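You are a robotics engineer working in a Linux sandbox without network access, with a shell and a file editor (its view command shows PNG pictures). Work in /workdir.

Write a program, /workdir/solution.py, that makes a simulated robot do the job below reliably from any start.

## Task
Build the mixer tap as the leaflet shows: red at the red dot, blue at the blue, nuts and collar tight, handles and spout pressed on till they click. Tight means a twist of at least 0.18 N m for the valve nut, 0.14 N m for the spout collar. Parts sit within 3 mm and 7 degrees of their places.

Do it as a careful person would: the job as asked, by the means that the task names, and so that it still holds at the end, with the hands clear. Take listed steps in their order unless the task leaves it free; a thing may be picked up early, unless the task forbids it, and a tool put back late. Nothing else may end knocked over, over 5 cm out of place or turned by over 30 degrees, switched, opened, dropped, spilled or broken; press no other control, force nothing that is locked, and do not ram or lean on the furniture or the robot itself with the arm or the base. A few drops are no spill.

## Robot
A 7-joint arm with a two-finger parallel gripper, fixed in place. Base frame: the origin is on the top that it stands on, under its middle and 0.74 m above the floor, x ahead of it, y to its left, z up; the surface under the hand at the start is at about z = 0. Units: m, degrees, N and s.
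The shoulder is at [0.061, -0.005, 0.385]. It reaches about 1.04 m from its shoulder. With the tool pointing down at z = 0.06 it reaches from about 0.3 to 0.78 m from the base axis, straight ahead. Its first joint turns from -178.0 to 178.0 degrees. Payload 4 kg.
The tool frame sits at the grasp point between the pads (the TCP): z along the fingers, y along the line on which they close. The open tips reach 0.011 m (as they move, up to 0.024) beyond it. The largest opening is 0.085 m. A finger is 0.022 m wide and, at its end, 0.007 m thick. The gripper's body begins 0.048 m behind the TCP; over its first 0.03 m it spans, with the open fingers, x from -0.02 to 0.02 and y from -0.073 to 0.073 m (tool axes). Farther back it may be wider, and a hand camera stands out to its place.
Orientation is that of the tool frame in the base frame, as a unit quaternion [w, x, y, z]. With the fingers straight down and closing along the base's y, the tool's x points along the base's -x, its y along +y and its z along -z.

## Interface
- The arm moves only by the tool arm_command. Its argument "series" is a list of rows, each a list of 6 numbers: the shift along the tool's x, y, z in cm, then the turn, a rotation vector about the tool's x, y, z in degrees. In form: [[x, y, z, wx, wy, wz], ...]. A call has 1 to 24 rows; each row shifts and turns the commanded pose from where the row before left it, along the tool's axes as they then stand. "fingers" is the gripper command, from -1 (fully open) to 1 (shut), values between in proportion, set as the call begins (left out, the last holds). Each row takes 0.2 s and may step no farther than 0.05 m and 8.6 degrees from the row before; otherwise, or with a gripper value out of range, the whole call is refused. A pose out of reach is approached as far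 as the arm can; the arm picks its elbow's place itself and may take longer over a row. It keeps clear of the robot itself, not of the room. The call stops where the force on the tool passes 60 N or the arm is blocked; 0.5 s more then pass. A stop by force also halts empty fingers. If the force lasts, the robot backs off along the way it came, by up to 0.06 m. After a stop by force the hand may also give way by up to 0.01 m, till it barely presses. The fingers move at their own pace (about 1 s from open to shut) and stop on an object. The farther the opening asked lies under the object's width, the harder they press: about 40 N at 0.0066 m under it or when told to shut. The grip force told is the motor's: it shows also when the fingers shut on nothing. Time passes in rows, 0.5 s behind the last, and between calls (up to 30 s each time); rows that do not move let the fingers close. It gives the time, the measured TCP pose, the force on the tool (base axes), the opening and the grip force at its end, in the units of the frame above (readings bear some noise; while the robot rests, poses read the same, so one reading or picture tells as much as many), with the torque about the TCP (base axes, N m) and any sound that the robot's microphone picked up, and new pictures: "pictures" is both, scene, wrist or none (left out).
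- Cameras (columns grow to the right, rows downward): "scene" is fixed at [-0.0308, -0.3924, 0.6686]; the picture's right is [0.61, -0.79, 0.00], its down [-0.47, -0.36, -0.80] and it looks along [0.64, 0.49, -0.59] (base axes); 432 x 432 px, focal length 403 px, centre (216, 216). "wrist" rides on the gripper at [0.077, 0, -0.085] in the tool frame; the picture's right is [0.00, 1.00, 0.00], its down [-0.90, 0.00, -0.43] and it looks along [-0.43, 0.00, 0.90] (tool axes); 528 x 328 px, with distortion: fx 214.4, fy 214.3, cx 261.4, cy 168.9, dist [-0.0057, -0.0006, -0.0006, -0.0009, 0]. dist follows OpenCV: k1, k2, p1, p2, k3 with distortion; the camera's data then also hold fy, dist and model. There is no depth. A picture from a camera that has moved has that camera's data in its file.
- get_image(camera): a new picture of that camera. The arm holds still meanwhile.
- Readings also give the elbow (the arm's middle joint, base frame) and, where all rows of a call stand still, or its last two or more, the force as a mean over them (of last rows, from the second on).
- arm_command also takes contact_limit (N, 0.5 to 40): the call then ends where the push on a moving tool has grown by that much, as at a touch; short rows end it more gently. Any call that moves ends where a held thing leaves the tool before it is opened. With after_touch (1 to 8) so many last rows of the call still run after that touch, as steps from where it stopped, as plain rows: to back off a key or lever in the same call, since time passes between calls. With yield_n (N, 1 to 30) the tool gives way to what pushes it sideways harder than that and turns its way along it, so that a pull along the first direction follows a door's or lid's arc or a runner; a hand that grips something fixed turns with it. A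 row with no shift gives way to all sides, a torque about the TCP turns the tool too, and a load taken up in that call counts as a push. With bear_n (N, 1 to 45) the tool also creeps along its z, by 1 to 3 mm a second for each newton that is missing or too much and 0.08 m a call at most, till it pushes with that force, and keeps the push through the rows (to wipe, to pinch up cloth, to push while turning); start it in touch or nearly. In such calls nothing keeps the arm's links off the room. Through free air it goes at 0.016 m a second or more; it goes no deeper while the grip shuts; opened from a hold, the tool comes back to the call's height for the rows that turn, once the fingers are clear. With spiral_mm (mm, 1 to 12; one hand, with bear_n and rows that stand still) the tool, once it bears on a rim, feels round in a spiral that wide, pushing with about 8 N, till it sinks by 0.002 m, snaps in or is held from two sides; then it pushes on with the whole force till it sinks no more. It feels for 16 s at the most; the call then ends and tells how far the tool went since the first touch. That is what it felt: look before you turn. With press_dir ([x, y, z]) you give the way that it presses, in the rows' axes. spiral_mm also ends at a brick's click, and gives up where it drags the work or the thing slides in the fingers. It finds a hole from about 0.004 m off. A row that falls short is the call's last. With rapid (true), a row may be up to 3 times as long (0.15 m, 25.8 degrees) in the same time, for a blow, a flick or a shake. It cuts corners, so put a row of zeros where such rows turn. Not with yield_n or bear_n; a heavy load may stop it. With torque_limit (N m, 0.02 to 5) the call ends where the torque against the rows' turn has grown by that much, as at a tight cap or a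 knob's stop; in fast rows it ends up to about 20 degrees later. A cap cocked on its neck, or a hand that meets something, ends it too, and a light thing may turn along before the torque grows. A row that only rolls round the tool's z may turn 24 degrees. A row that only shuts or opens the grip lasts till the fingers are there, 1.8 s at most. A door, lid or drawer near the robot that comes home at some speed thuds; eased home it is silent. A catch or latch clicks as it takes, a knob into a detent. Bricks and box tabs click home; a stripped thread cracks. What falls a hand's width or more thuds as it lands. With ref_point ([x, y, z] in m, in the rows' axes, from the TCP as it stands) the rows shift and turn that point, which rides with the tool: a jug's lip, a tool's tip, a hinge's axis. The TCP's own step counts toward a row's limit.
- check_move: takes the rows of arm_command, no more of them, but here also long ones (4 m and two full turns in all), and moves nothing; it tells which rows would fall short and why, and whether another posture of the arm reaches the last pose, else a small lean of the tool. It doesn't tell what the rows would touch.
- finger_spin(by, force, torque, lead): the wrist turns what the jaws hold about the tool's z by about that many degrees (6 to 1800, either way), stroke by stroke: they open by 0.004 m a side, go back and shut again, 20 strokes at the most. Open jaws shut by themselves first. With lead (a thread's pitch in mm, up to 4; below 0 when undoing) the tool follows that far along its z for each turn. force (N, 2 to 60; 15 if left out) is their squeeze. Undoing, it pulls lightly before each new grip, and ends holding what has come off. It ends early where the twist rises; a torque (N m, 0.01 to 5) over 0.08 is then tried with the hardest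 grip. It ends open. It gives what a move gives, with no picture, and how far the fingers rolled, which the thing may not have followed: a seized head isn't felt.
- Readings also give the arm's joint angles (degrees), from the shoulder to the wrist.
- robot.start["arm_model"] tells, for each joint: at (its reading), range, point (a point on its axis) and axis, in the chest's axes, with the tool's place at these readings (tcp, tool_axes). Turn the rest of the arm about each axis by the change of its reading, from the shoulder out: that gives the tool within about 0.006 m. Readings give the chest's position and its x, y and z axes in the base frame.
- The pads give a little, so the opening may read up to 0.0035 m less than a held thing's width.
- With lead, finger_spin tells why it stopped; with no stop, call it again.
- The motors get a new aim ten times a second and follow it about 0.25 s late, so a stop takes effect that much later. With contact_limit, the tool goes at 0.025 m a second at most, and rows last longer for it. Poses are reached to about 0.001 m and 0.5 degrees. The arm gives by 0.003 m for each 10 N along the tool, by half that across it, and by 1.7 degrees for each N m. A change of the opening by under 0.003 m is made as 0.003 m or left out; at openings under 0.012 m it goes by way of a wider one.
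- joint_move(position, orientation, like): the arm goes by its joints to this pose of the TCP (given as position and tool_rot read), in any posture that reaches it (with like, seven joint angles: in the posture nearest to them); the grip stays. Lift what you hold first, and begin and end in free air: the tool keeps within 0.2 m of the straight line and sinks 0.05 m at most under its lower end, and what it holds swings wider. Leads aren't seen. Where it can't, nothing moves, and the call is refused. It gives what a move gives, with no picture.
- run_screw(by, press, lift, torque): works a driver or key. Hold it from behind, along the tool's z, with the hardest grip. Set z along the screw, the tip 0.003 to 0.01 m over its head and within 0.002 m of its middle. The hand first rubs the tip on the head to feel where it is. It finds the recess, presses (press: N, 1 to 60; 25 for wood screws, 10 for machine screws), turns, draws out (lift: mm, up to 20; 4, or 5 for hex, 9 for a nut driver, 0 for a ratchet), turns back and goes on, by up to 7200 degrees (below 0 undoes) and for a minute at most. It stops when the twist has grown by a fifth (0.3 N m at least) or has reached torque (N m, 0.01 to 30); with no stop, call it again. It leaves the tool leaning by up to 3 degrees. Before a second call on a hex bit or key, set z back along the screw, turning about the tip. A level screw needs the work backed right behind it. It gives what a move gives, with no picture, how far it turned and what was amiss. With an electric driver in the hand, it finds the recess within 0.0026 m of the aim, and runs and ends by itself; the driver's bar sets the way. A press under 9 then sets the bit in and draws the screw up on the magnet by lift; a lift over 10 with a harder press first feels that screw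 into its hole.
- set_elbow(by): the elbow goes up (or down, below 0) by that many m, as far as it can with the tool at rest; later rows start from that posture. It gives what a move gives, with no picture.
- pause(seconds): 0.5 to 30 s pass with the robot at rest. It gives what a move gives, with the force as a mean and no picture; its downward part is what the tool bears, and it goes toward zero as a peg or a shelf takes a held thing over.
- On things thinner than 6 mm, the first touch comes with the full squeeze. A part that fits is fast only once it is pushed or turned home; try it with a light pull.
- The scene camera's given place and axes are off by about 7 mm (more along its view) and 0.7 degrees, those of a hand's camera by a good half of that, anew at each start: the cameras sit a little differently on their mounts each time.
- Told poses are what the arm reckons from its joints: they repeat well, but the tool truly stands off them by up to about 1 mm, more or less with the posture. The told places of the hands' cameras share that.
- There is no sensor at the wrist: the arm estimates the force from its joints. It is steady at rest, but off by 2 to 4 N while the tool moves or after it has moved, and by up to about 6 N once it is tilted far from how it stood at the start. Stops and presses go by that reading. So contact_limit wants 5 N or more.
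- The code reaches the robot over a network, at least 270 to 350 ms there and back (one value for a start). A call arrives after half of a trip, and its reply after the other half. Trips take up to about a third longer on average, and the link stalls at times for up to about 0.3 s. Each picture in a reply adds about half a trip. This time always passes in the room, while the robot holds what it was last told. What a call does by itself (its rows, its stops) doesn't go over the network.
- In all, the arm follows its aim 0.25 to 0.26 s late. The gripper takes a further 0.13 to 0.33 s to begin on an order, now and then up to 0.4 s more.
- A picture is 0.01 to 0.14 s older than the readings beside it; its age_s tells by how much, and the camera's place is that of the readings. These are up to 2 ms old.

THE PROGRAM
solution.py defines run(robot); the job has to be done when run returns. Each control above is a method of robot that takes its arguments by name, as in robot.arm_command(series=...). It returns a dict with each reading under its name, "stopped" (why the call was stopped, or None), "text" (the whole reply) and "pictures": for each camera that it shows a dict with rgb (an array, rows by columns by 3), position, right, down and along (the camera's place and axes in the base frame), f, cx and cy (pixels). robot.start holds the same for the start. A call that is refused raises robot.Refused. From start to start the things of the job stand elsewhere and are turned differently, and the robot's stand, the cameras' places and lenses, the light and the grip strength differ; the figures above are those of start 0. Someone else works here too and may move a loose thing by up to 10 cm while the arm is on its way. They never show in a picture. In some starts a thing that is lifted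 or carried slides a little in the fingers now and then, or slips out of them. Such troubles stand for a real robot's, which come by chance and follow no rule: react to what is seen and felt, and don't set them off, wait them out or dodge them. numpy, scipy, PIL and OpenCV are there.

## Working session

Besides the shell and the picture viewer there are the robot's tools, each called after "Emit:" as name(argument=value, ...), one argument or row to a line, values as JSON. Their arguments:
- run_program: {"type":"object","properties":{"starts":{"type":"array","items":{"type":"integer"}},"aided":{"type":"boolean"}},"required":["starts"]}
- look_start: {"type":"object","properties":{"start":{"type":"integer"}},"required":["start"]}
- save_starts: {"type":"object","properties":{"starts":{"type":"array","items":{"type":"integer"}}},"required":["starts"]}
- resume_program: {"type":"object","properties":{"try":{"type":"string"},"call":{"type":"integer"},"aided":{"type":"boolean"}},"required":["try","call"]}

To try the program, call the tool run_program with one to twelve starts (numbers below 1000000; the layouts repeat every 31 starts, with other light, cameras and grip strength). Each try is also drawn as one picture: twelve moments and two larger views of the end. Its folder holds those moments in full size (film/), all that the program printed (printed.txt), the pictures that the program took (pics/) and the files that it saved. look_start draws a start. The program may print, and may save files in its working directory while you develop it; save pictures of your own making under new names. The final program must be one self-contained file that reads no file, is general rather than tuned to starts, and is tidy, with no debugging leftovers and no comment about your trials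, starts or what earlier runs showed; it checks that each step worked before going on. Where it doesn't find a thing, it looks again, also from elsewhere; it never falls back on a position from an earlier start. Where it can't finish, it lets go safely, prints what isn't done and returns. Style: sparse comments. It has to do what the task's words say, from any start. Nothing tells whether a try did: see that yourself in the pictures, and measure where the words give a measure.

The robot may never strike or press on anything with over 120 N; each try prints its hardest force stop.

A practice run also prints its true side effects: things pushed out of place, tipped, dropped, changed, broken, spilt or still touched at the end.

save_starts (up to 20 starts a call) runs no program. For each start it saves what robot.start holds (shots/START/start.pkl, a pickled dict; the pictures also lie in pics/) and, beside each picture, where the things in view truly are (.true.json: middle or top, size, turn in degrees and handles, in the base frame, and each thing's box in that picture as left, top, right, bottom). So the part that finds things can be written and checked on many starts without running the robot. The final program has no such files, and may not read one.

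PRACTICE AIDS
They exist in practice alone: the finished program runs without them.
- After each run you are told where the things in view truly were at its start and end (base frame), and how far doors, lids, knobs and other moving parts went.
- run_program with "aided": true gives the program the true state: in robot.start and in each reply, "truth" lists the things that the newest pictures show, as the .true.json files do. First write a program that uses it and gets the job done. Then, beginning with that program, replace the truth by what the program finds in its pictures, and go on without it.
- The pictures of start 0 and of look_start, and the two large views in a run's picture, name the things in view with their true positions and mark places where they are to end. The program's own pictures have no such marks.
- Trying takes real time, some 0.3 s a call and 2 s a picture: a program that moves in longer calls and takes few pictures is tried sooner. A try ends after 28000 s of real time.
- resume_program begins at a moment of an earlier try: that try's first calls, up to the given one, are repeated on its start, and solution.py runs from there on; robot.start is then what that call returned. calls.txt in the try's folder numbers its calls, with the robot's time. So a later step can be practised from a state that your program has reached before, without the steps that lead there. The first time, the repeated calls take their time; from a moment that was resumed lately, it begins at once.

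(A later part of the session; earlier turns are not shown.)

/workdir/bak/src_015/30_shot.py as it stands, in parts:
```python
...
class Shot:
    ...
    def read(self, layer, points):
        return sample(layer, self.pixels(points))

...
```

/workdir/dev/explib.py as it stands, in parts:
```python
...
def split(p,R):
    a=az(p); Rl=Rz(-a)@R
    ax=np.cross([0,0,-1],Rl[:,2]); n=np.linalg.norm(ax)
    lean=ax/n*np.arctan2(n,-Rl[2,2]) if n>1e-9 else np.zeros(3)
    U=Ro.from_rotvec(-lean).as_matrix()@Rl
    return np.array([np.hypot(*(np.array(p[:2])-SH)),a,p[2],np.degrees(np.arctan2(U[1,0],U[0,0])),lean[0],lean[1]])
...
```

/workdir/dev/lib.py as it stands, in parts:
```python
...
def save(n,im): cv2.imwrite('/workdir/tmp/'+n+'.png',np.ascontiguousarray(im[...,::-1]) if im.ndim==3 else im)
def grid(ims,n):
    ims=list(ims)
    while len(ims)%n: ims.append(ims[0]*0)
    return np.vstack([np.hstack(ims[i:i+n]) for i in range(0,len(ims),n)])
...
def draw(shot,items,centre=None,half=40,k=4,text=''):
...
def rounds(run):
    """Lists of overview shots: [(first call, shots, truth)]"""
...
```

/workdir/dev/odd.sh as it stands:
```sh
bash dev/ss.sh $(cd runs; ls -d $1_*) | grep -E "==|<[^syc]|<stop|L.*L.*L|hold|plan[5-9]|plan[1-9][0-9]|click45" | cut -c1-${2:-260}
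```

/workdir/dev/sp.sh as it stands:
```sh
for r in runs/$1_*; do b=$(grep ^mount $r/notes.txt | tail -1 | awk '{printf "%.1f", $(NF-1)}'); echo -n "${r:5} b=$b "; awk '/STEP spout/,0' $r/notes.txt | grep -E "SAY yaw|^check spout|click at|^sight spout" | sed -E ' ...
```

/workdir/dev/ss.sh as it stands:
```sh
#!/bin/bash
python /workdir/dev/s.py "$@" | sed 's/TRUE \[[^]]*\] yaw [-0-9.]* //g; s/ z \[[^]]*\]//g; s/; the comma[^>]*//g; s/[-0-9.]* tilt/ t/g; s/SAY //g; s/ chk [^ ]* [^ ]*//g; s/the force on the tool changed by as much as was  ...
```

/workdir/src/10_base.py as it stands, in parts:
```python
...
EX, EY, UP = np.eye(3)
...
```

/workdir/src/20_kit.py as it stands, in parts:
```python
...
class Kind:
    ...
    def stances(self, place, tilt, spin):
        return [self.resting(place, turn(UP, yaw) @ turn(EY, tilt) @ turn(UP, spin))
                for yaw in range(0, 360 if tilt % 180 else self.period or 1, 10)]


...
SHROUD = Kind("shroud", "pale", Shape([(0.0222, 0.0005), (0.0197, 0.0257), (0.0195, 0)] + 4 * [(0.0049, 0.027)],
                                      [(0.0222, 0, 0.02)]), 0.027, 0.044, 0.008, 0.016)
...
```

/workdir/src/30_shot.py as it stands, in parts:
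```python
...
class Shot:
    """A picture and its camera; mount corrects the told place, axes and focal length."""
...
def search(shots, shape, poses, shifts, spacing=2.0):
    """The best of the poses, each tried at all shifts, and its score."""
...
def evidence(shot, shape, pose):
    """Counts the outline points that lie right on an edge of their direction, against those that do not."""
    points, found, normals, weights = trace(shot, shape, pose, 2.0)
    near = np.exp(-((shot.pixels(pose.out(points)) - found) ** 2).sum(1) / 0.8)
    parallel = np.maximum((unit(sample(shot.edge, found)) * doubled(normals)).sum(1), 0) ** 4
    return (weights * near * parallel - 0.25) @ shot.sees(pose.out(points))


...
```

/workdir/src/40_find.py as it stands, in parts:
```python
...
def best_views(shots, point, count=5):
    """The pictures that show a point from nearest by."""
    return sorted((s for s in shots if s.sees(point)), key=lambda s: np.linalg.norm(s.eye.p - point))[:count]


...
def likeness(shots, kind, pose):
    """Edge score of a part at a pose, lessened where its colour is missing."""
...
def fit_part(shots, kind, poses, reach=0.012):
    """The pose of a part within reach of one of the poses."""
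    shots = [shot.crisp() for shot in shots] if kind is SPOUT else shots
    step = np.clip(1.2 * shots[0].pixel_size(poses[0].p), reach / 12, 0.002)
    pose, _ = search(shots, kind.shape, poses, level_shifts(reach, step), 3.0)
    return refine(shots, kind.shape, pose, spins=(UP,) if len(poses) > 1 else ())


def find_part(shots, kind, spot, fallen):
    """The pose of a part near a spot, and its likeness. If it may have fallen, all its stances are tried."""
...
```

```bash
cd /workdir && grep -H "^hold" runs/03[6-9]_*/notes.txt runs/04*/notes.txt | python -c "
import sys,re
R=[]
for l in sys.stdin:
    m=re.search(r'runs/(\S+)/notes.txt:hold \[([^]]*)\] ([-\d.]+) best ([-\d.]+) at 0 ([\d.]+) \[([^]]*)\] TRUE \[([^]]*)\] yaw \S+ tilt (\d+)',l)
    if m:
        p=list(map(float,m[6].split())); t=list(map(float,m[7].split(',')))
        R.append((float(m[3]),float(m[4]),m[1],m[5],[round((t[i]-p[i])*1e3,1) for i in (0,1)],m[8]))
R.sort()
print(len(R))
for r in R[:32]: print(r)
print([r for r in R[32:] if max(map(abs,r[4]))>2 or int(r[5])>3])
"
```

```text
356
(0.21, 0.46, '041_start76', '0.0081', [0.5, 0.6], '0')
(0.22, 0.44, '043_start75', '0.0079', [0.4, 0.7], '1')
(0.23, 0.49, '036_start14', '0.0082', [-0.6, 0.6], '0')
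(0.24, 0.39, '041_start75', '0.0079', [0.7, 1.5], '0')
(0.27, 0.48, '036_start44', '0.0079', [0.3, 0.3], '0')
(0.3, 0.5, '043_start82', '0.0081', [0.0, 0.1], '0')
(0.32, 0.39, '046_start88', '0.008', [-0.3, 0.5], '0')
(0.32, 0.56, '036_start14', '0.0347', [-0.3, 0.6], '0')
(0.33, 0.35, '041_start75', '0.0079', [0.7, 1.0], '0')
(0.33, 0.42, '046_start87', '0.0081', [-0.5, 1.0], '0')
(0.33, 0.44, '046_start87', '0.0081', [0.1, 1.2], '0')
(0.34, 0.34, '041_start76', '0.0081', [0.8, 1.0], '0')
(0.34, 0.39, '036_start14', '0.0082', [-0.9, 0.7], '0')
(0.35, 0.35, '043_start75', '0.0383', [0.7, 0.1], '0')
(0.35, 0.38, '037_start65', '0.0081', [0.7, 0.3], '0')
(0.36, 0.36, '046_start78', '0.008', [1.5, -0.3], '0')
(0.36, 0.4, '039_start69', '0.0081', [0.5, 0.0], '0')
(0.36, 0.44, '046_start89', '0.008', [0.5, 1.1], '0')
(0.37, 0.41, '037_start62', '0.008', [-0.2, 0.2], '0')
(0.38, 0.4, '037_start66', '0.008', [1.2, 0.2], '0')
(0.38, 0.42, '043_start75', '0.0079', [0.3, 1.0], '0')
(0.39, 0.39, '046_start81', '0.008', [0.2, -0.3], '1')
(0.39, 0.4, '039_start68', '0.008', [-0.4, -0.1], '0')
(0.4, 0.4, '036_start44', '0.0079', [0.6, 0.2], '0')
(0.4, 0.4, '036_start44', '0.0079', [0.9, 0.6], '0')
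(0.4, 0.4, '041_start77', '0.008', [0.0, 1.0], '0')
(0.4, 0.4, '043_start81', '0.008', [-0.1, 0.3], '0')
(0.4, 0.4, '046_start78', '0.0387', [0.4, -0.7], '0')
(0.41, 0.41, '036_start14', '0.0382', [-1.4, 0.3], '0')
(0.41, 0.41, '039_start71', '0.0082', [0.4, -0.4], '0')
(0.41, 0.41, '041_start77', '0.008', [1.0, 0.9], '0')
(0.41, 0.41, '043_start75', '0.0356', [0.4, 0.2], '0')
[(0.65, 0.65, '036_start14', '0.0351', [-0.6, 0.3], '4'), (0.73, 0.73, '036_start43', '0.0359', [-2.5, -1.5], '0')]
```

```bash
cd /workdir && grep -H "^hold" runs/03[6-9]_*/notes.txt runs/04*/notes.txt | awk '{ for(i=1;i<=NF;i++) if($i=="best" && $(i-1)<0.335) print }' | cut -c6-230; bash dev/ss.sh 046_start87 046_start88
```

```text
036_start14/notes.txt:hold [-0.3101  0.0354  0.    ] 0.23 best 0.49 at 0 0.0082 [0.3866 0.2304 0.0799] TRUE [0.386, 0.231] yaw 20.0 tilt 0 z [0.08, 0.134]
036_start14/notes.txt:hold [ 2.0549 -0.2334 -0.    ] 0.32 best 0.56 at 0 0.0347 [0.3863 0.2304 0.1161] TRUE [0.386, 0.231] yaw -95.0 tilt 0 z [0.111, 0.125]
036_start44/notes.txt:hold [ 0.036   0.0914 -0.    ] 0.27 best 0.48 at 0 0.0079 [0.2077 0.4477 0.08  ] TRUE [0.208, 0.448] yaw -127.0 tilt 0 z [0.08, 0.134]
041_start75/notes.txt:hold [-0.2051  0.0473 -0.    ] 0.24 best 0.39 at 0 0.0079 [0.2073 0.4485 0.0799] TRUE [0.208, 0.45] yaw -127.0 tilt 0 z [0.08, 0.134]
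041_start75/notes.txt:hold [-0.0265 -0.0913 -0.    ] 0.33 best 0.35 at 0 0.0079 [0.2073 0.449  0.0799] TRUE [0.208, 0.45] yaw -127.0 tilt 0 z [0.08, 0.134]
041_start76/notes.txt:hold [ 0.3444 -0.6617  0.    ] 0.21 best 0.46 at 0 0.0081 [0.3845 0.2294 0.08  ] TRUE [0.385, 0.23] yaw 80.0 tilt 0 z [0.079, 0.133]
043_start75/notes.txt:hold [-0.234   0.0121 -0.    ] 0.22 best 0.44 at 0 0.0079 [0.2086 0.4483 0.0806] TRUE [0.209, 0.449] yaw -127.0 tilt 1 z [0.08, 0.135]
043_start82/notes.txt:hold [-0.0577 -0.0414  0.    ] 0.30 best 0.50 at 0 0.0081 [ 0.23   -0.3851  0.0803] TRUE [0.23, -0.385] yaw 149.0 tilt 0 z [0.08, 0.134]
046_start87/notes.txt:hold [-0.3295 -0.0147  0.    ] 0.33 best 0.42 at 0 0.0081 [0.4355 0.229  0.0809] TRUE [0.435, 0.23] yaw -10.0 tilt 0 z [0.081, 0.135]
046_start87/notes.txt:hold [-0.4055  0.1339  0.    ] 0.33 best 0.44 at 0 0.0081 [0.4349 0.2288 0.0798] TRUE [0.435, 0.23] yaw -9.0 tilt 0 z [0.08, 0.134]
046_start88/notes.txt:hold [-0.0592  0.0076 -0.    ] 0.32 best 0.39 at 0 0.008 [0.4853 0.1785 0.081 ] TRUE [0.485, 0.179] yaw -35.0 tilt 0 z [0.081, 0.135]
== 046_start87
seal: T L-0.2
seal: T L3.7 L0.0
red cart: plan3.2 T T hold(0.33,0.42@0) T hold(0.33,0.44@0) T L15.8 L-1.0
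blue car: T hold(0.44,0.49@0) L-0.8
nut: T L0.6ssssss(.06)s(.49)s(.41)
nut: T L0.1ssssss(.23)s(.23)s(.55)s(.22)
bush: T L-0.2
collar: T L0.7sssssss(.35)s(.25)s(.25)s(.25)
shroud: T L-0.1
shroud: T L-0.3
red hand: T L-0.5 click20
blue han: T L0.1 click20
spout: T L-0.8 <yaw -2.2 0.74 , 0.181] yaw 2.0 til> <yaw -2.0 0.73 , 0.181] yaw 2.0 til> <yaw -0.8 0.71 , 0.181] yaw 0.0 til> click32 <cpu 39>
== 046_start88
seal: T L0.9
seal: T T L0.1
red cart: T hold(0.32,0.39@0) T L-0.4
blue car: T L-0.9
nut: T L0.5ssssss(.64)s(.60)
nut: T L0.4sssssssss(.67)s(.46)
bush: T L-0.3
collar: T L0.6ssssssssss(.26)s(.31)s(.80)
shroud: T L-0.0
shroud: T T L0.0
red hand: T L7.6 L10.6 L16.4 L5.1 click20
blue han: plan3.3 T T L0.3 click32
spout: T L-0.5 <yaw -1.8 0.75 , 0.131] yaw 2.0 til> <yaw -1.1 0.75 , 0.131] yaw 1.0 til> click32 <cpu 41>
```

```bash
cd /workdir && grep -E "^(twist|stroke|STEP (nut|collar))" runs/046_start87/notes.txt | cut -c1-150; grep -m1 -A0 "0.0347\|0.035 " runs/046_start87/notes.txt | cut -c1-200; grep -h "^twist" runs/03[6-9]_*/notes.txt runs/04*/notes.txt | awk '{printf "%s ", $2}' | fold -w 200
```

```text
STEP nut 0
stroke 185 False 0.21
stroke 185 False 0.1
stroke 185 False 0.2
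stroke 185 False 0.16
stroke 185 False 0.2
stroke 148 True 0.05
twist 0.06 [0.12, 0.15, 0.32, 0.22, 0.4, -0.15, -0.2, -0.21, -0.15, -0.18]
stroke 55 True -0.06
twist 0.49 [0.82, 0.77, 0.68, 0.57, 0.48, -0.17, -0.21, -0.13, -0.17, -0.19]
stroke 0 True 0.0
twist 0.41 [0.76, 0.64, 0.61, 0.5, 0.3, -0.18, -0.2, -0.12, -0.14, -0.14]
STEP nut 0
stroke 185 False 0.09
stroke 185 False 0.13
stroke 184 False 0.1
stroke 185 False 0.18
stroke 185 False 0.18
stroke 156 True 0.17
twist 0.23 [0.2, 0.3, 0.74, 0.22, 0.26, -0.09, -0.09, -0.14, -0.12, -0.11]
stroke 24 True -0.18
twist 0.23 [0.59, 0.51, 0.38, 0.31, 0.07, -0.05, -0.12, -0.2, -0.18, -0.15]
stroke 15 True -0.04
twist 0.55 [0.84, 0.66, 0.59, 0.55, 0.48, -0.06, -0.12, -0.09, -0.07, -0.04]
stroke 1 True -0.19
twist 0.22 [0.32, 0.26, 0.17, 0.36, 0.68, -0.11, -0.21, -0.17, -0.14, -0.06]
STEP collar 0
stroke 185 False 0.21
stroke 61 True 0.19
stroke 185 False 0.16
stroke 185 False 0.1
stroke 184 False 0.18
stroke 184 False 0.06
stroke 110 True -0.07
twist 0.35 [0.38, 0.39, 0.36, 0.46, 0.55, -0.06, -0.07, -0.05, -0.12, -0.08]
stroke 1 True 0.0
twist 0.25 [0.43, 0.31, 0.25, 0.48, 0.45, -0.18, -0.21, -0.1, -0.16, -0.04]
stroke 5 True 0.05
twist 0.25 [0.41, 0.45, 0.45, 0.44, 0.66, -0.17, -0.21, -0.24, -0.31, -0.25]
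stroke 2 True 0.21
twist 0.25 [0.48, 0.48, 0.4, 0.26, 0.48, -0.18, -0.2, -0.16, -0.15, -0.17]
0.37 0.43 0.19 0.45 0.66 -0.02 0.29 0.56 -0.04 0.01 -0.05 0.57 0.34 -0.00 0.30 0.68 0.19 0.03 0.37 0.20 0.06 0.33 0.44 0.07 0.11 0.61 0.38 0.06 0.10 0.32 0.33 0.65 0.51 0.15 0.52 0.58 0.37 0.44 0.46 0
.38 0.10 0.37 0.51 0.69 0.35 0.20 0.18 0.29 0.57 0.26 0.17 0.57 0.46 0.08 -0.08 0.17 0.71 0.41 0.08 0.34 0.53 0.58 0.53 -0.01 0.61 0.24 0.06 0.17 0.53 0.40 0.47 0.51 0.05 0.30 0.16 0.57 0.04 0.08 0.50
 0.23 0.18 0.25 0.13 0.31 0.25 0.26 0.21 0.25 0.28 0.37 0.30 0.49 0.34 0.03 0.25 0.58 0.40 0.48 0.68 0.33 0.23 0.02 -0.03 0.04 0.13 0.05 0.11 0.66 0.50 0.13 0.01 0.51 0.52 0.09 0.21 -0.02 0.05 0.34 0.
66 -0.05 0.37 0.50 -0.04 0.51 0.64 0.01 -0.05 0.00 0.05 0.52 0.17 0.12 0.61 0.62 0.37 0.67 0.45 0.67 0.42 0.51 0.33 0.43 0.14 0.34 0.68 0.20 0.65 0.25 0.17 0.22 0.10 0.28 0.33 0.41 0.38 0.35 0.21 0.52
 0.07 0.50 0.33 0.64 0.26 0.56 0.48 0.19 0.55 0.48 -0.06 0.27 0.41 0.03 0.23 0.64 0.13 0.22 0.35 0.39 0.28 0.47 0.60 0.14 0.12 0.30 0.38 0.50 0.64 0.54 0.25 0.73 -0.02 0.57 0.60 0.22 0.54 0.53 0.47 0.
12 0.51 0.58 0.61 0.66 0.23 0.35 0.41 0.46 0.35 0.45 0.10 0.42 0.62 0.34 0.05 0.52 0.31 0.26 0.55 0.42 0.64 0.29 0.59 0.10 0.56 0.51 0.32 0.53 0.53 0.56 0.35 0.71 0.49 0.18 0.23 0.30 0.16 0.58 0.24 0.
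04 0.35 0.51 0.30 0.38 -0.04 0.38 0.23 0.27 0.20 0.45 0.53 -0.01 0.30 0.32 0.32 0.24 0.18 0.21 0.54 0.48 0.08 0.22 0.57 0.44 0.67 0.25 0.27 0.45 0.58 0.25 0.33 0.61 0.83 0.30 0.17 0.39 0.53 0.11 0.37 
0.37 0.32 0.30 0.51 0.41 0.06 0.56 0.73 0.49 0.45 0.47 0.27 0.58 0.61 0.02 0.69 0.61 0.55 0.31 0.06 0.49 0.41 0.23 0.23 0.55 0.22 0.35 0.25 0.25 0.25 0.64 0.60 0.67 0.46 0.26 0.31 0.80 0.07 0.43 0.65 
0.67 0.20 0.35 0.27 0.16 0.28 
```

Emit:
run_program(
  starts=[90,91,92,93,94,95],
  aided=true,
)

```text
start 90: the program ran to its end; ended at 1194 s after 660 calls; force stops 0; side effects: none; picture: runs/047_start90/film.png
truly, at the start (base frame, m): seat seal middle [0.376, 0.39, 0.007], turned -49.0 degrees; red cartridge middle [0.885, 0.079, 0.027], turned 77.0 degrees; valve shroud middle [0.397, 0.156, 0.014], turned 65.0 degrees; seat seal middle [0.551, 0.138, 0.007], turned 15.0 degrees; blue cartridge middle [0.293, 0.308, 0.027], turned -52.0 degrees; valve shroud middle [0.686, 0.016, 0.014], turned -106.0 degrees; spout bush middle [0.409, -0.019, 0.014], turned -54.0 degrees; valve nut middle [0.282, 0.081, 0.007], turned -163.0 degrees; red tap handle middle [0.454, 0.33, 0.014], turned 92.0 degrees; valve nut middle [0.849, 0.2, 0.007], turned 80.0 degrees; blue tap handle middle [0.846, 0.317, 0.014], turned 153.0 degrees; spout collar middle [0.531, 0.336, 0.007], turned 29.0 degrees; swan spout middle [0.643, 0.378, 0.089], turned -118.0 degrees
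truly, at the end (base frame, m): valve shroud middle [0.485, 0.23, 0.074], turned 75.0 degrees; valve shroud middle [0.635, 0.231, 0.074], turned -86.0 degrees; red tap handle middle [0.485, 0.23, 0.104], turned 90.0 degrees; blue tap handle middle [0.635, 0.23, 0.104], turned -90.0 degrees; spout collar middle [0.56, 0.23, 0.071], turned 64.0 degrees; swan spout middle [0.559, 0.184, 0.129], turned -1.0 degrees; spout block middle [0.685, 0.356, 0.024], turned -28.0 degrees; leaflet middle [0.55, 0.564, 0.133], turned 1.0 degrees
The tap is built.

start 91: the program ran to its end; ended at 1430 s after 757 calls; force stops 0; side effects: none; picture: runs/047_start91/film.png
truly, at the start (base frame, m): seat seal middle [0.533, 0.015, 0.007], turned 147.0 degrees; red cartridge middle [0.564, 0.137, 0.027], turned 40.0 degrees; valve shroud middle [0.191, 0.173, 0.014], turned -135.0 degrees; seat seal middle [0.532, 0.231, 0.007], turned -134.0 degrees; blue cartridge middle [0.299, 0.055, 0.027], turned -106.0 degrees; valve shroud middle [0.66, 0.527, 0.014], turned 132.0 degrees; spout bush middle [0.626, 0.32, 0.014], turned -92.0 degrees; valve nut middle [0.396, -0.046, 0.007], turned -90.0 degrees; red tap handle middle [0.255, 0.23, 0.014], turned 144.0 degrees; valve nut middle [0.58, 0.498, 0.007], turned -142.0 degrees; blue tap handle middle [0.555, 0.569, 0.014], turned -44.0 degrees; spout collar middle [0.327, 0.294, 0.007], turned 49.0 degrees; swan spout middle [0.381, 0.391, 0.089], turned -66.0 degrees
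truly, at the end (base frame, m): red cartridge middle [0.393, 0.223, 0.081], turned 54.0 degrees; valve shroud middle [0.584, 0.162, 0.022], turned -165.0 degrees; blue cartridge middle [0.498, 0.329, 0.081], turned -78.0 degrees; valve shroud middle [0.393, 0.223, 0.074], turned 147.0 degrees; spout bush middle [0.446, 0.276, 0.061], turned -88.0 degrees; valve nut middle [0.498, 0.329, 0.071], turned -67.0 degrees; red tap handle middle [0.255, 0.23, 0.014], turned 144.0 degrees; blue tap handle middle [0.555, 0.569, 0.014], turned -44.0 degrees; spout collar middle [0.445, 0.276, 0.071], turned -45.0 degrees; swan spout middle [0.398, 0.449, 0.09], turned -146.0 degrees; spout block middle [0.424, 0.411, 0.024], turned 22.0 degrees; leaflet middle [0.214, 0.461, 0.133], turned 44.0 degrees
Trying the shroud again: the shroud is not where it was.
Trying the shroud again: the shroud does not find its seat.
Trying the shroud again: the hand cannot get at the shroud.
Trying the shroud again: stopped in row 4: the held thing left the tool; the commanded pose is now the measured one.
Trying the shroud again: the shroud is not where it was.
Trying the shroud again: the hand cannot get at the shroud.
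Trying the shroud again: the hand cannot get at the shroud.
Trying the shroud again: the hand cannot get at the shroud.
Stopped: the hand cannot get at the shroud. Not done: shroud, red handle, blue handle, spout.

start 92: the program ran to its end; ended at 1139 s after 661 calls; force stops 0; side effects: none; picture: runs/047_start92/film.png
truly, at the start (base frame, m): seat seal middle [0.485, 0.151, 0.007], turned 123.0 degrees; red cartridge middle [0.521, 0.253, 0.027], turned -93.0 degrees; valve shroud middle [0.208, -0.035, 0.014], turned 56.0 degrees; seat seal middle [0.638, 0.185, 0.007], turned -9.0 degrees; blue cartridge middle [0.434, 0.11, 0.027], turned -118.0 degrees; valve shroud middle [0.575, 0.354, 0.014], turned -78.0 degrees; spout bush middle [0.449, 0.015, 0.014], turned 172.0 degrees; valve nut middle [0.421, -0.101, 0.007], turned -35.0 degrees; red tap handle middle [0.244, 0.055, 0.014], turned 70.0 degrees; valve nut middle [0.686, 0.467, 0.007], turned -90.0 degrees; blue tap handle middle [0.413, 0.415, 0.014], turned -4.0 degrees; spout collar middle [0.168, 0.265, 0.007], turned 25.0 degrees; swan spout middle [0.221, 0.289, 0.089], turned -65.0 degrees
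truly, at the end (base frame, m): valve shroud middle [0.428, 0.258, 0.074], turned 112.0 degrees; valve shroud middle [0.322, 0.152, 0.074], turned -78.0 degrees; red tap handle middle [0.322, 0.152, 0.104], turned 44.0 degrees; blue tap handle middle [0.428, 0.257, 0.104], turned -45.0 degrees; spout collar middle [0.375, 0.205, 0.071], turned -19.0 degrees; swan spout middle [0.407, 0.173, 0.129], turned 45.0 degrees; spout block middle [0.264, 0.308, 0.024], turned 22.0 degrees; leaflet middle [0.143, 0.44, 0.133], turned 45.0 degrees
Trying the nut again: the nut is not where it was.
Trying the shroud again: stopped in row 4: the held thing left the tool; the commanded pose is now the measured one.
The tap is built.

start 93: the program ran to its end; ended at 1015 s after 562 calls; force stops 0; side effects: none; picture: runs/047_start93/film.png
truly, at the start (base frame, m): seat seal middle [0.286, 0.283, 0.007], turned -114.0 degrees; red cartridge middle [0.498, 0.12, 0.027], turned 86.0 degrees; valve shroud middle [0.284, 0.17, 0.014], turned -7.0 degrees; seat seal middle [0.462, 0.111, 0.007], turned -2.0 degrees; blue cartridge middle [0.221, 0.275, 0.027], turned 82.0 degrees; valve shroud middle [0.688, 0.078, 0.014], turned 121.0 degrees; spout bush middle [0.622, 0.091, 0.014], turned -73.0 degrees; valve nut middle [0.268, 0.057, 0.007], turned 13.0 degrees; red tap handle middle [0.285, 0.363, 0.014], turned -55.0 degrees; valve nut middle [0.804, 0.037, 0.007], turned 50.0 degrees; blue tap handle middle [0.713, 0.285, 0.014], turned -134.0 degrees; spout collar middle [0.467, 0.41, 0.007], turned 173.0 degrees; swan spout middle [0.572, 0.34, 0.089], turned -98.0 degrees; leaflet middle [0.523, 0.559, 0.133], turned 1.0 degrees; spout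 block middle [0.618, 0.334, 0.024], turned -8.0 degrees
truly, at the end (base frame, m): valve shroud middle [0.586, 0.23, 0.074], turned -27.0 degrees; valve shroud middle [0.435, 0.23, 0.074], turned 140.0 degrees; red tap handle middle [0.435, 0.23, 0.104], turned -90.0 degrees; blue tap handle middle [0.586, 0.23, 0.104], turned -90.0 degrees; spout collar middle [0.51, 0.23, 0.071], turned 63.0 degrees; swan spout middle [0.509, 0.184, 0.129], turned -1.0 degrees; spout block middle [0.618, 0.334, 0.024], turned -7.0 degrees; leaflet middle [0.523, 0.559, 0.133], turned 1.0 degrees
Trying the seal again: stopped in row 13: the held thing left the tool; the commanded pose is now the measured one.
The tap is built.

start 94: the program ran to its end; ended at 840 s after 464 calls; force stops 0; side effects: none; picture: runs/047_start94/film.png
truly, at the start (base frame, m): seat seal middle [0.43, 0.404, 0.007], turned 36.0 degrees; red cartridge middle [0.593, 0.179, 0.027], turned 117.0 degrees; valve shroud middle [0.522, 0.154, 0.014], turned 102.0 degrees; seat seal middle [0.419, 0.202, 0.007], turned 91.0 degrees; blue cartridge middle [0.557, 0.092, 0.027], turned 44.0 degrees; valve shroud middle [0.698, 0.141, 0.014], turned 9.0 degrees; spout bush middle [0.633, 0.117, 0.014], turned 180.0 degrees; valve nut middle [0.37, 0.278, 0.007], turned -77.0 degrees; red tap handle middle [0.365, 0.354, 0.014], turned -119.0 degrees; valve nut middle [0.795, 0.18, 0.007], turned 135.0 degrees; blue tap handle middle [0.792, 0.263, 0.014], turned -153.0 degrees; spout collar middle [0.521, 0.419, 0.007], turned 160.0 degrees; swan spout middle [0.654, 0.394, 0.089], turned -103.0 degrees
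truly, at the end (base frame, m): valve shroud middle [0.486, 0.28, 0.074], turned 111.0 degrees; valve shroud middle [0.635, 0.28, 0.074], turned 28.0 degrees; red tap handle middle [0.485, 0.28, 0.104], turned -90.0 degrees; blue tap handle middle [0.634, 0.279, 0.104], turned -90.0 degrees; spout collar middle [0.56, 0.28, 0.071], turned 150.0 degrees; swan spout middle [0.56, 0.234, 0.129], turned 0.0 degrees; spout block middle [0.7, 0.384, 0.024], turned -13.0 degrees; leaflet middle [0.623, 0.589, 0.133], turned -1.0 degrees
The tap is built.

start 95: the program ran to its end; ended at 1051 s after 592 calls; force stops 0; side effects: none; picture: runs/047_start95/film.png
truly, at the start (base frame, m): seat seal middle [0.337, 0.169, 0.007], turned 169.0 degrees; red cartridge middle [0.739, 0.482, 0.027], turned -88.0 degrees; valve shroud middle [0.493, 0.18, 0.014], turned 161.0 degrees; seat seal middle [0.643, 0.159, 0.007], turned -123.0 degrees; blue cartridge middle [0.214, 0.484, 0.027], turned 73.0 degrees; valve shroud middle [0.732, 0.395, 0.014], turned 69.0 degrees; spout bush middle [0.252, 0.33, 0.014], turned -54.0 degrees; valve nut middle [0.266, 0.071, 0.007], turned 59.0 degrees; red tap handle middle [0.238, 0.237, 0.014], turned 151.0 degrees; valve nut middle [0.72, 0.253, 0.007], turned 116.0 degrees; blue tap handle middle [0.652, 0.361, 0.014], turned 174.0 degrees; spout collar middle [0.383, 0.394, 0.007], turned -105.0 degrees; swan spout middle [0.494, 0.404, 0.089], turned -93.0 degrees
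truly, at the end (base frame, m): valve shroud middle [0.385, 0.28, 0.074], turned 135.0 degrees; valve shroud middle [0.536, 0.28, 0.074], turned 69.0 degrees; red tap handle middle [0.385, 0.28, 0.104], turned 180.0 degrees; blue tap handle middle [0.535, 0.279, 0.104], turned 180.0 degrees; spout collar middle [0.46, 0.28, 0.071], turned -154.0 degrees; swan spout middle [0.462, 0.234, 0.129], turned 2.0 degrees; spout block middle [0.541, 0.401, 0.024], turned -4.0 degrees; leaflet middle [0.463, 0.571, 0.133], turned 0.0 degrees
Trying the shroud again: stopped in row 3: the held thing left the tool; the commanded pose is now the measured one.
Trying the shroud again: stopped in row 4: the held thing left the tool; the commanded pose is now the measured one.
The tap is built.
```

```bash
cd /workdir; bash dev/odd.sh 047; bash dev/sp.sh 047
```

```text
== 047_start90
red cart: plan3.2 T T hold(0.18,0.38@0) T hold(0.23,0.36@0) T L-1.2
blue car: T hold(0.32,0.39@0) T hold(0.29,0.34@0) T L15.8 L-0.3
nut: plan3.2 T T L2.5 L3.7 L1.0ssssss(.41)s(.36)
shroud: T T T L11.3 L8.6 L2.9
red hand: T L0.0 click45
== 047_start91
shroud: <the shroud is not where it was> T T L-0.0
shroud: plan7.8 T plan10.6 plan4.1 T T hold(-0.07,0.17@0) T L17.7 L17.7 L18.4 L18.3 L18.5 L18.2 L18.1 L18.2 L18.3 L18.6 L18.9 L19.2 L19.4 L19.8 L19.8 L20.0 <the shroud does not find its seat> <close 90 ] yaw  t 0> <get at> <the hand cannot get at the shroud> <
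== 047_start92
nut: <the nut is not where it was> <close 0 9] yaw  t 0> T L0.4sssssss(.23)s(.26)s(.32)s(.64)
collar: <swing -60.0 0.071 0.000 0.000 lean 0> T plan6.0/6.4 T T L0.6ssssssss(.68)s(.11)
shroud: T <stopped in row 4: the held thing left the tool> <close 0 8] yaw  t 0> T L-0.3
blue han: T L-0.1 click45
== 047_start93
seal: T #66heard: thud | stopped in row 1 <stopped in row 13: the held thing left the tool> <close 0> T L3.5 L3.6 L3.7 L3.9 L6.5 L3.7 L3.6 L6.0 L-0.6
shroud: T L23.3 L24.3 L-0.1
== 047_start94
== 047_start95
shroud: T <stopped in row 3: the held thing left the tool> <close 0 ] yaw  t 0> T <stopped in row 4: the held thing left the tool> <close 0 ] yaw  t 0> T L0.1
047_start90 b=-0.0 sight 152+90 T-118.0 t1 [e 1.0 s0.70 T-1.0] c32 chk 0.44/2.9 T-1.0 
047_start91 b=45.0 047_start92 b=45.0 sight 145+90 T-126.0 t1 [e 1.1 s0.42 T45.0] c20 chk 0.29/0.8 T45.0 
047_start93 b=-0.1 sight 172+90 T-98.0 t1 [e -0.3 s0.66 T0.0] c20 chk 0.53/1.5 T-1.0 
047_start94 b=-0.1 sight 167+90 T-103.0 t1 [e 0.9 s0.84 T0.0] c32 chk 0.55/0.8 T0.0 
047_start95 b=-0.1 sight 157+90 T-114.0 t1 [e 1.9 s0.71 T-2.0] [e 1.7 s0.68 T-2.0] [e 1.0 s0.67 T-1.0] c32 chk 0.56/1.8 T2.0 
```

```bash
cd /workdir && awk '/STEP shroud/{n++} n==2' runs/047_start91/notes.txt | grep -vE "^  #|^found|^leaflet|^block|^spout|^on board" | cut -c1-210 | head -70; awk '/STEP shroud/{n++} n==2' runs/047_start91/notes.txt | grep -E "^found shroud"
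```

```text
STEP shroud 0
plan cost 7.8 gap 14.0 [  0.1816  65.2651   0.0241 114.7349  49.9539  23.0131] [0.1   0.    0.025]
sight shroud [0.1252 0.163  0.027 ] [ 2.458  -1.9588  0.    ] 180 0.5 TRUE [0.12, 0.162] yaw -134.0 tilt 0 z [0.0, 0.027]
in hand [10.2454  0.0497  9.6164] 0.0441
plan cost 10.6 gap 14.0 [  0.5516  18.277    0.0388  86.723  -35.1157   2.0106] [0.   0.   0.06]
plan cost 4.1 gap 14.0 [ 0.5515 15.6304  0.0333 89.6488 54.999  -0.3371] [0.   0.   0.06]
sight shroud [0.5829 0.175  0.0221] [-0.5167 -1.8371  0.    ] 155 0.46 TRUE [0.586, 0.164] yaw -164.0 tilt 90 z [-0.009, 0.053]
in hand [ 7.7348  0.0944 30.7375] 0.0435
plan cost 1.2 gap 14.0 [ 0.5003 21.0675  0.0326 -6.0675  3.7107 34.9087] [0.   0.   0.06]
plan cost 1.2 gap 14.0 [ 0.4896 21.0674  0.0299  3.9097  0.     -0.    ] [0.   0.   0.06]
sight shroud [0.5232 0.1791 0.    ] [6.37   3.1524 0.    ] -165 0.45 TRUE [0.516, 0.175] yaw 142.0 tilt 180 z [0.0, 0.027]
in hand [ 0.2416  0.1828 29.2612] 0.0435
plan cost 1.3 gap 12.3 [ 0.5477 36.8829  0.0893 -2.2359  0.4587  0.0932] [0.   0.   0.06]
hold [-0.6613 -1.1311  0.    ] -0.07 best 0.17 at 0 0.0435 [0.4982 0.3291 0.1172] TRUE [0.492, 0.324] yaw 153.0 tilt 180 z [0.117, 0.144]
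plan cost 1.2 gap 14.0 [ 0.551  17.1784  0.0324 -2.1784  0.0042  0.1109] [0.   0.   0.06]
plan cost 1.2 gap 14.0 [ 0.5521 17.0803  0.0299 -1.4187  0.     -0.    ] [0.   0.   0.06]
sight shroud [0.5766 0.1608 0.    ] [-11.0865  -1.3771   0.    ] -174 0.49 
in hand [-0.4557  0.0626 30.1238] 0.0435
plan cost 1.3 gap 12.3 [ 0.5484 36.8952  0.0901 -1.7543 -0.051   0.1467] [0.   0.   0.06]
hold [-0.2802  0.0828  0.    ] 0.46 best 0.46 at 0 0.0435 [0.4973 0.329  0.1157] TRUE [0.5, 0.33] yaw 153.0 tilt 180 z [0.116, 0.143]
lowered 17.7 [-0.6268 -0.2297] aimed [0. 0.] True
lowered 17.7 [-0.3173 -0.2193] aimed [0.8 0. ] True
lowered 18.4 [0.3558 0.0395] aimed [1.  0.2] True
lowered 18.3 [ 0.0461 -0.0716] aimed [-2.   0.4] True
lowered 18.5 [-0.621   0.8901] aimed [-2.   0.4] True
lowered 18.2 [-1.7722 -0.3853] aimed [-2.  -0.8] True
lowered 18.1 [-0.8177 -1.5032] aimed [-0.6 -2.2] True
lowered 18.2 [-0.138  -1.1406] aimed [3. 0.] True
lowered 18.3 [ 0.1061 -0.6069] aimed [3. 0.] True
lowered 18.6 [ 0.055  -0.5855] aimed [3. 0.] True
lowered 18.9 [-0.3588 -0.348 ] aimed [3. 0.] True
lowered 19.2 [-0.0002 -0.0518] aimed [3. 0.] True
lowered 19.4 [ 0.6125 -0.0319] aimed [3. 0.] True
lowered 19.8 [ 0.7312 -0.2227] aimed [3.2 0. ] True
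lowered 19.8 [ 0.9662 -0.1503] aimed [3.4 0.2] True
lowered 20.0 [1.2493 0.0071] aimed [3.6 0.4] True
TROUBLE the shroud does not find its seat
plan cost 1.2 gap 14.0 [ 0.5517 17.1755  0.0331 -2.1755  0.0055  0.145 ] [0.   0.   0.06]
plan cost 1.4 gap 14.0 [  0.5545  42.9605   0.12   -42.9605   0.      -0.    ] [0.   0.   0.06]
SAY close 90 ] yaw 147.0 tilt 0 z [0.06, 0.087]
SAY get at
TROUBLE the hand cannot get at the shroud
plan cost 1.2 gap 14.0 [ 0.5497 17.0357  0.12    2.9643  0.     -0.    ] [0.   0.   0.06]
SAY close 180  yaw 138.0 tilt 180 z [0.0, 0.027]
plan cost 7.7 gap 14.0 [ 0.5512 15.6928  0.0241 94.3072 54.8447  4.1308] [0.   0.   0.06]
sight shroud [0.5851 0.1601 0.027 ] [-0.9842 -1.4162  0.    ] 180 0.59 TRUE [0.587, 0.163] yaw 138.0 tilt 180 z [0.0, 0.027]
in hand [10.4468  0.154   9.5272] 0.0435
TROUBLE stopped in row 4: the held thing left the tool; the commanded pose is now the measured one
plan cost 1.2 gap 14.0 [ 0.5506 16.814   0.12    3.186   0.     -0.    ] [0.   0.   0.06]
SAY close 180  yaw 145.0 tilt 180 z [0.0, 0.027]
plan cost 7.7 gap 14.0 [ 0.5488 15.4325  0.0241 84.5675 54.753  -5.207 ] [0.   0.   0.06]
sight shroud [0.5859 0.1579 0.027 ] [-0.8405 -1.1103  0.    ] 180 0.59 TRUE [0.588, 0.161] yaw 145.0 tilt 180 z [0.0, 0.027]
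in hand [10.0056  0.136   8.6456] 0.0441
plan cost 10.6 gap 14.0 [  0.5516  18.2348   0.0379  86.7652 -34.9238   1.9738] [0.   0.   0.06]
plan cost 4.1 gap 14.0 [ 0.551  15.4826  0.0333 89.2603 54.9954 -0.7101] [0.   0.   0.06]
sight shroud [0.58   0.1752 0.0221] [-3.554 -0.199  0.   ] -166 0.28 TRUE [0.584, 0.162] yaw -165.0 tilt 90 z [-0.009, 0.053]
TROUBLE the shroud is not where it was
plan cost 1.4 gap 14.0 [  0.5554  43.0317   0.12   -43.0317   0.      -0.    ] [0.   0.   0.06]
SAY close 90 ] yaw 147.0 tilt 0 z [0.06, 0.087]
SAY swing -80.0 0.030 0.015 0.000 lean 0
plan cost 1.3 gap 14.0 [  0.547   48.4852   0.1282 -24.4768   0.      -0.    ] [0.   0.   0.06]
sight spout [0.4227 0.4099 0.006 ] [0.1396 0.3046 0.    ] -156 0.65 TRUE [0.381, 0.391] yaw -66.0 tilt 1 z [0.006, 0.173]
in hand [ -0.4482  -0.1625 122.621 ] 0.0159
SAY get at
TROUBLE the hand cannot get at the shroud
plan cost 1.3 gap 13.8 [  0.5586  43.0233   0.12   -33.0233   0.      -0.    ] [0.   0.   0.06]
SAY close 90 ] yaw 147.0 tilt 0 z [0.06, 0.087]
SAY get at
TROUBLE the hand cannot get at the shroud
plan cost 1.4 gap 14.0 [  0.5573  43.0377   0.12   -43.0377   0.      -0.    ] [0.   0.   0.06]
found shroud [0.4563 0.3875 0.022 ] -46 90 0.43
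found shroud [0.5856 0.161  0.027 ] 180 180 0.54
found shroud [0.587  0.1593 0.027 ] 180 180 0.52
found shroud [0.4564 0.3886 0.022 ] -45 90 0.41
found shroud [0.4597 0.3915 0.022 ] -50 90 0.38
found shroud [0.4589 0.3909 0.022 ] -51 90 0.37
found shroud [0.4567 0.3885 0.022 ] -48 90 0.42
```

View /workdir/runs/047_start91/film.png

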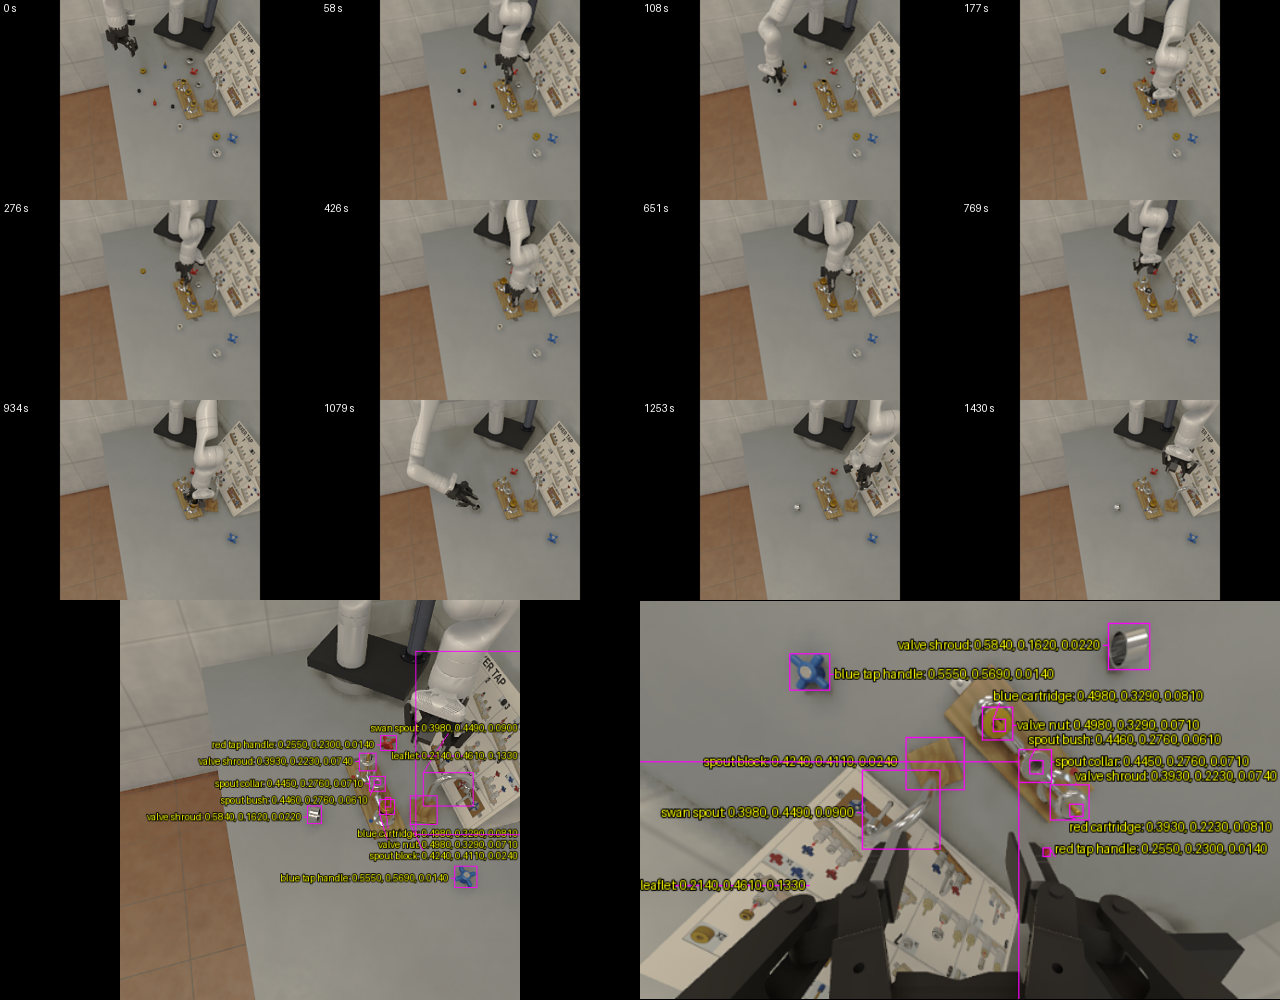

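```bash
cd /workdir && cp runs/047_start91/log.pkl tmp/log91.pkl; ls -la runs/047_start91/log.pkl; awk '/STEP shroud/{n++} n==1' runs/047_start91/notes.txt | grep -E "^found shroud|SAY|sight|TROUB|plan" | cut -c1-200; grep -B1 -E "^sight shroud|SAY close" runs/047_start91/notes.txt | grep -oE "^  #[0-9]+" | tr -d '\n'
cat > tmp/t.py <<'E'
exec(open('/workdir/dev/lib.py').read())
run='047_start91'
mount,board,R=rounds(run)
print([r[0][0] for r in R])
ims=[]
for r in R[1:]:
    shots=[Shot(p,mount,t,w) for n,p,t,w,tr in r]
    T=[x for *_,tr in r for x in tr if 'shroud' in x['name'] and x['centre'][2]<0.05]
    T=min(T,key=lambda x:x['centre'][0]); spot=np.r_[T['centre'][:2],0]
    V=best_views(shots,spot,4)
    out=[]
    for fall in ((0,0),)+SHROUD.falls:
        pose=fit_part(V,SHROUD,SHROUD.stances(spot,*fall),0.017)
        out.append('%d: ev %.1f lk %.2f'%(fall[0],sum(evidence(s,SHROUD.shape,pose) for s in V),likeness(V,SHROUD,pose)))
    print(r[0][0],T['centre'],T['tilt'],out,[round(np.linalg.norm(s.eye.p-spot),2) for s in V])
    pose,_=find_part(V,SHROUD,spot,True)
    ims+=[draw(s,[(SHROUD.shape,pose)],spot+0.013*UP,25,5,str(r[0][0])) for s in V]
save('a',grid(ims[:20],4))
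E
python tmp/t.py
```

```text
-rw-r--r-- 1 agent agent 45678719 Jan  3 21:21 runs/047_start91/log.pkl
plan cost 2.9 gap 14.0 [  0.2198  52.7956   0.0298 -12.7956   3.3221  14.6275] [0.   0.   0.06]
sight shroud [0.1813 0.1706 0.    ] [-9.1826 -2.4437  0.    ] 0 0.05 TRUE [0.12, 0.162] yaw -134.0 tilt 0 z [0.0, 0.027]
TROUBLE the shroud is not where it was
found shroud [0.6585 0.5264 0.    ] 0 0 0.63
found shroud [0.1228 0.1649 0.027 ] 180 180 0.42
plan cost 3.0 gap 14.0 [  0.7928  41.3435   0.0297  -1.3435  -0.4689 -19.9945] [0.   0.   0.06]
sight shroud [0.6602 0.5275 0.    ] [1.7176 1.0988 0.    ] 0 0.6 TRUE [0.66, 0.527] yaw 132.0 tilt 0 z [0.0, 0.027]
plan cost 1.3 gap 14.0 [  0.5964  25.6881   0.0336  19.3119   6.5802 -18.7777] [0.   0.   0.06]
plan cost 1.1 gap 14.0 [ 0.6001 25.9526  0.0299 -1.0752  0.     -0.    ] [0.   0.   0.06]
sight shroud [0.5982 0.262  0.    ] [-1.3557 -0.6116  0.    ] 5 0.65 TRUE [0.599, 0.262] yaw 137.0 tilt 0 z [0.0, 0.027]
plan cost 1.3 gap 12.3 [ 0.4002 33.8607  0.0898  0.9921 -0.0793  0.0712] [0.   0.   0.06]
  #355  #384  #398  #417  #431  #444  #462  #538  #568  #572  #607  #610  #623  #652  #693  #723  #753[4, 359, 513, 543, 582, 627, 668, 698, 728]
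359 [0.12, 0.162, 0.014] 0 ['0: ev -15.8 lk 0.39', '90: ev -47.6 lk 0.33', '180: ev -13.1 lk 0.42'] [np.float64(0.42), np.float64(0.42), np.float64(0.48), np.float64(0.51)]
513 [0.587, 0.163, 0.014] 180 ['0: ev -17.1 lk 0.40', '90: ev -62.6 lk 0.26', '180: ev -21.4 lk 0.54'] [np.float64(0.41), np.float64(0.43), np.float64(0.46), np.float64(0.49)]
543 [0.587, 0.163, 0.014] 180 ['0: ev -21.1 lk 0.36', '90: ev -43.0 lk 0.27', '180: ev -19.7 lk 0.54'] [np.float64(0.41), np.float64(0.43), np.float64(0.46), np.float64(0.49)]
582 [0.588, 0.161, 0.014] 180 ['0: ev -26.4 lk 0.36', '90: ev -60.7 lk 0.27', '180: ev -22.7 lk 0.54'] [np.float64(0.41), np.float64(0.43), np.float64(0.46), np.float64(0.49)]
627 [0.584, 0.162, 0.022] 90 ['0: ev -84.1 lk 0.22', '90: ev -32.0 lk 0.36', '180: ev -77.7 lk 0.28'] [np.float64(0.41), np.float64(0.43), np.float64(0.46), np.float64(0.48)]
668 [0.584, 0.162, 0.022] 90 ['0: ev -77.6 lk 0.22', '90: ev -48.1 lk 0.33', '180: ev -74.0 lk 0.27'] [np.float64(0.41), np.float64(0.43), np.float64(0.46), np.float64(0.47)]
698 [0.584, 0.162, 0.022] 90 ['0: ev -86.0 lk 0.23', '90: ev -40.4 lk 0.36', '180: ev -81.9 lk 0.28'] [np.float64(0.41), np.float64(0.43), np.float64(0.45), np.float64(0.49)]
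728 [0.584, 0.162, 0.022] 90 ['0: ev -77.7 lk 0.23', '90: ev -38.2 lk 0.36', '180: ev -78.9 lk 0.27'] [np.float64(0.41), np.float64(0.43), np.float64(0.45), np.float64(0.49)]
```

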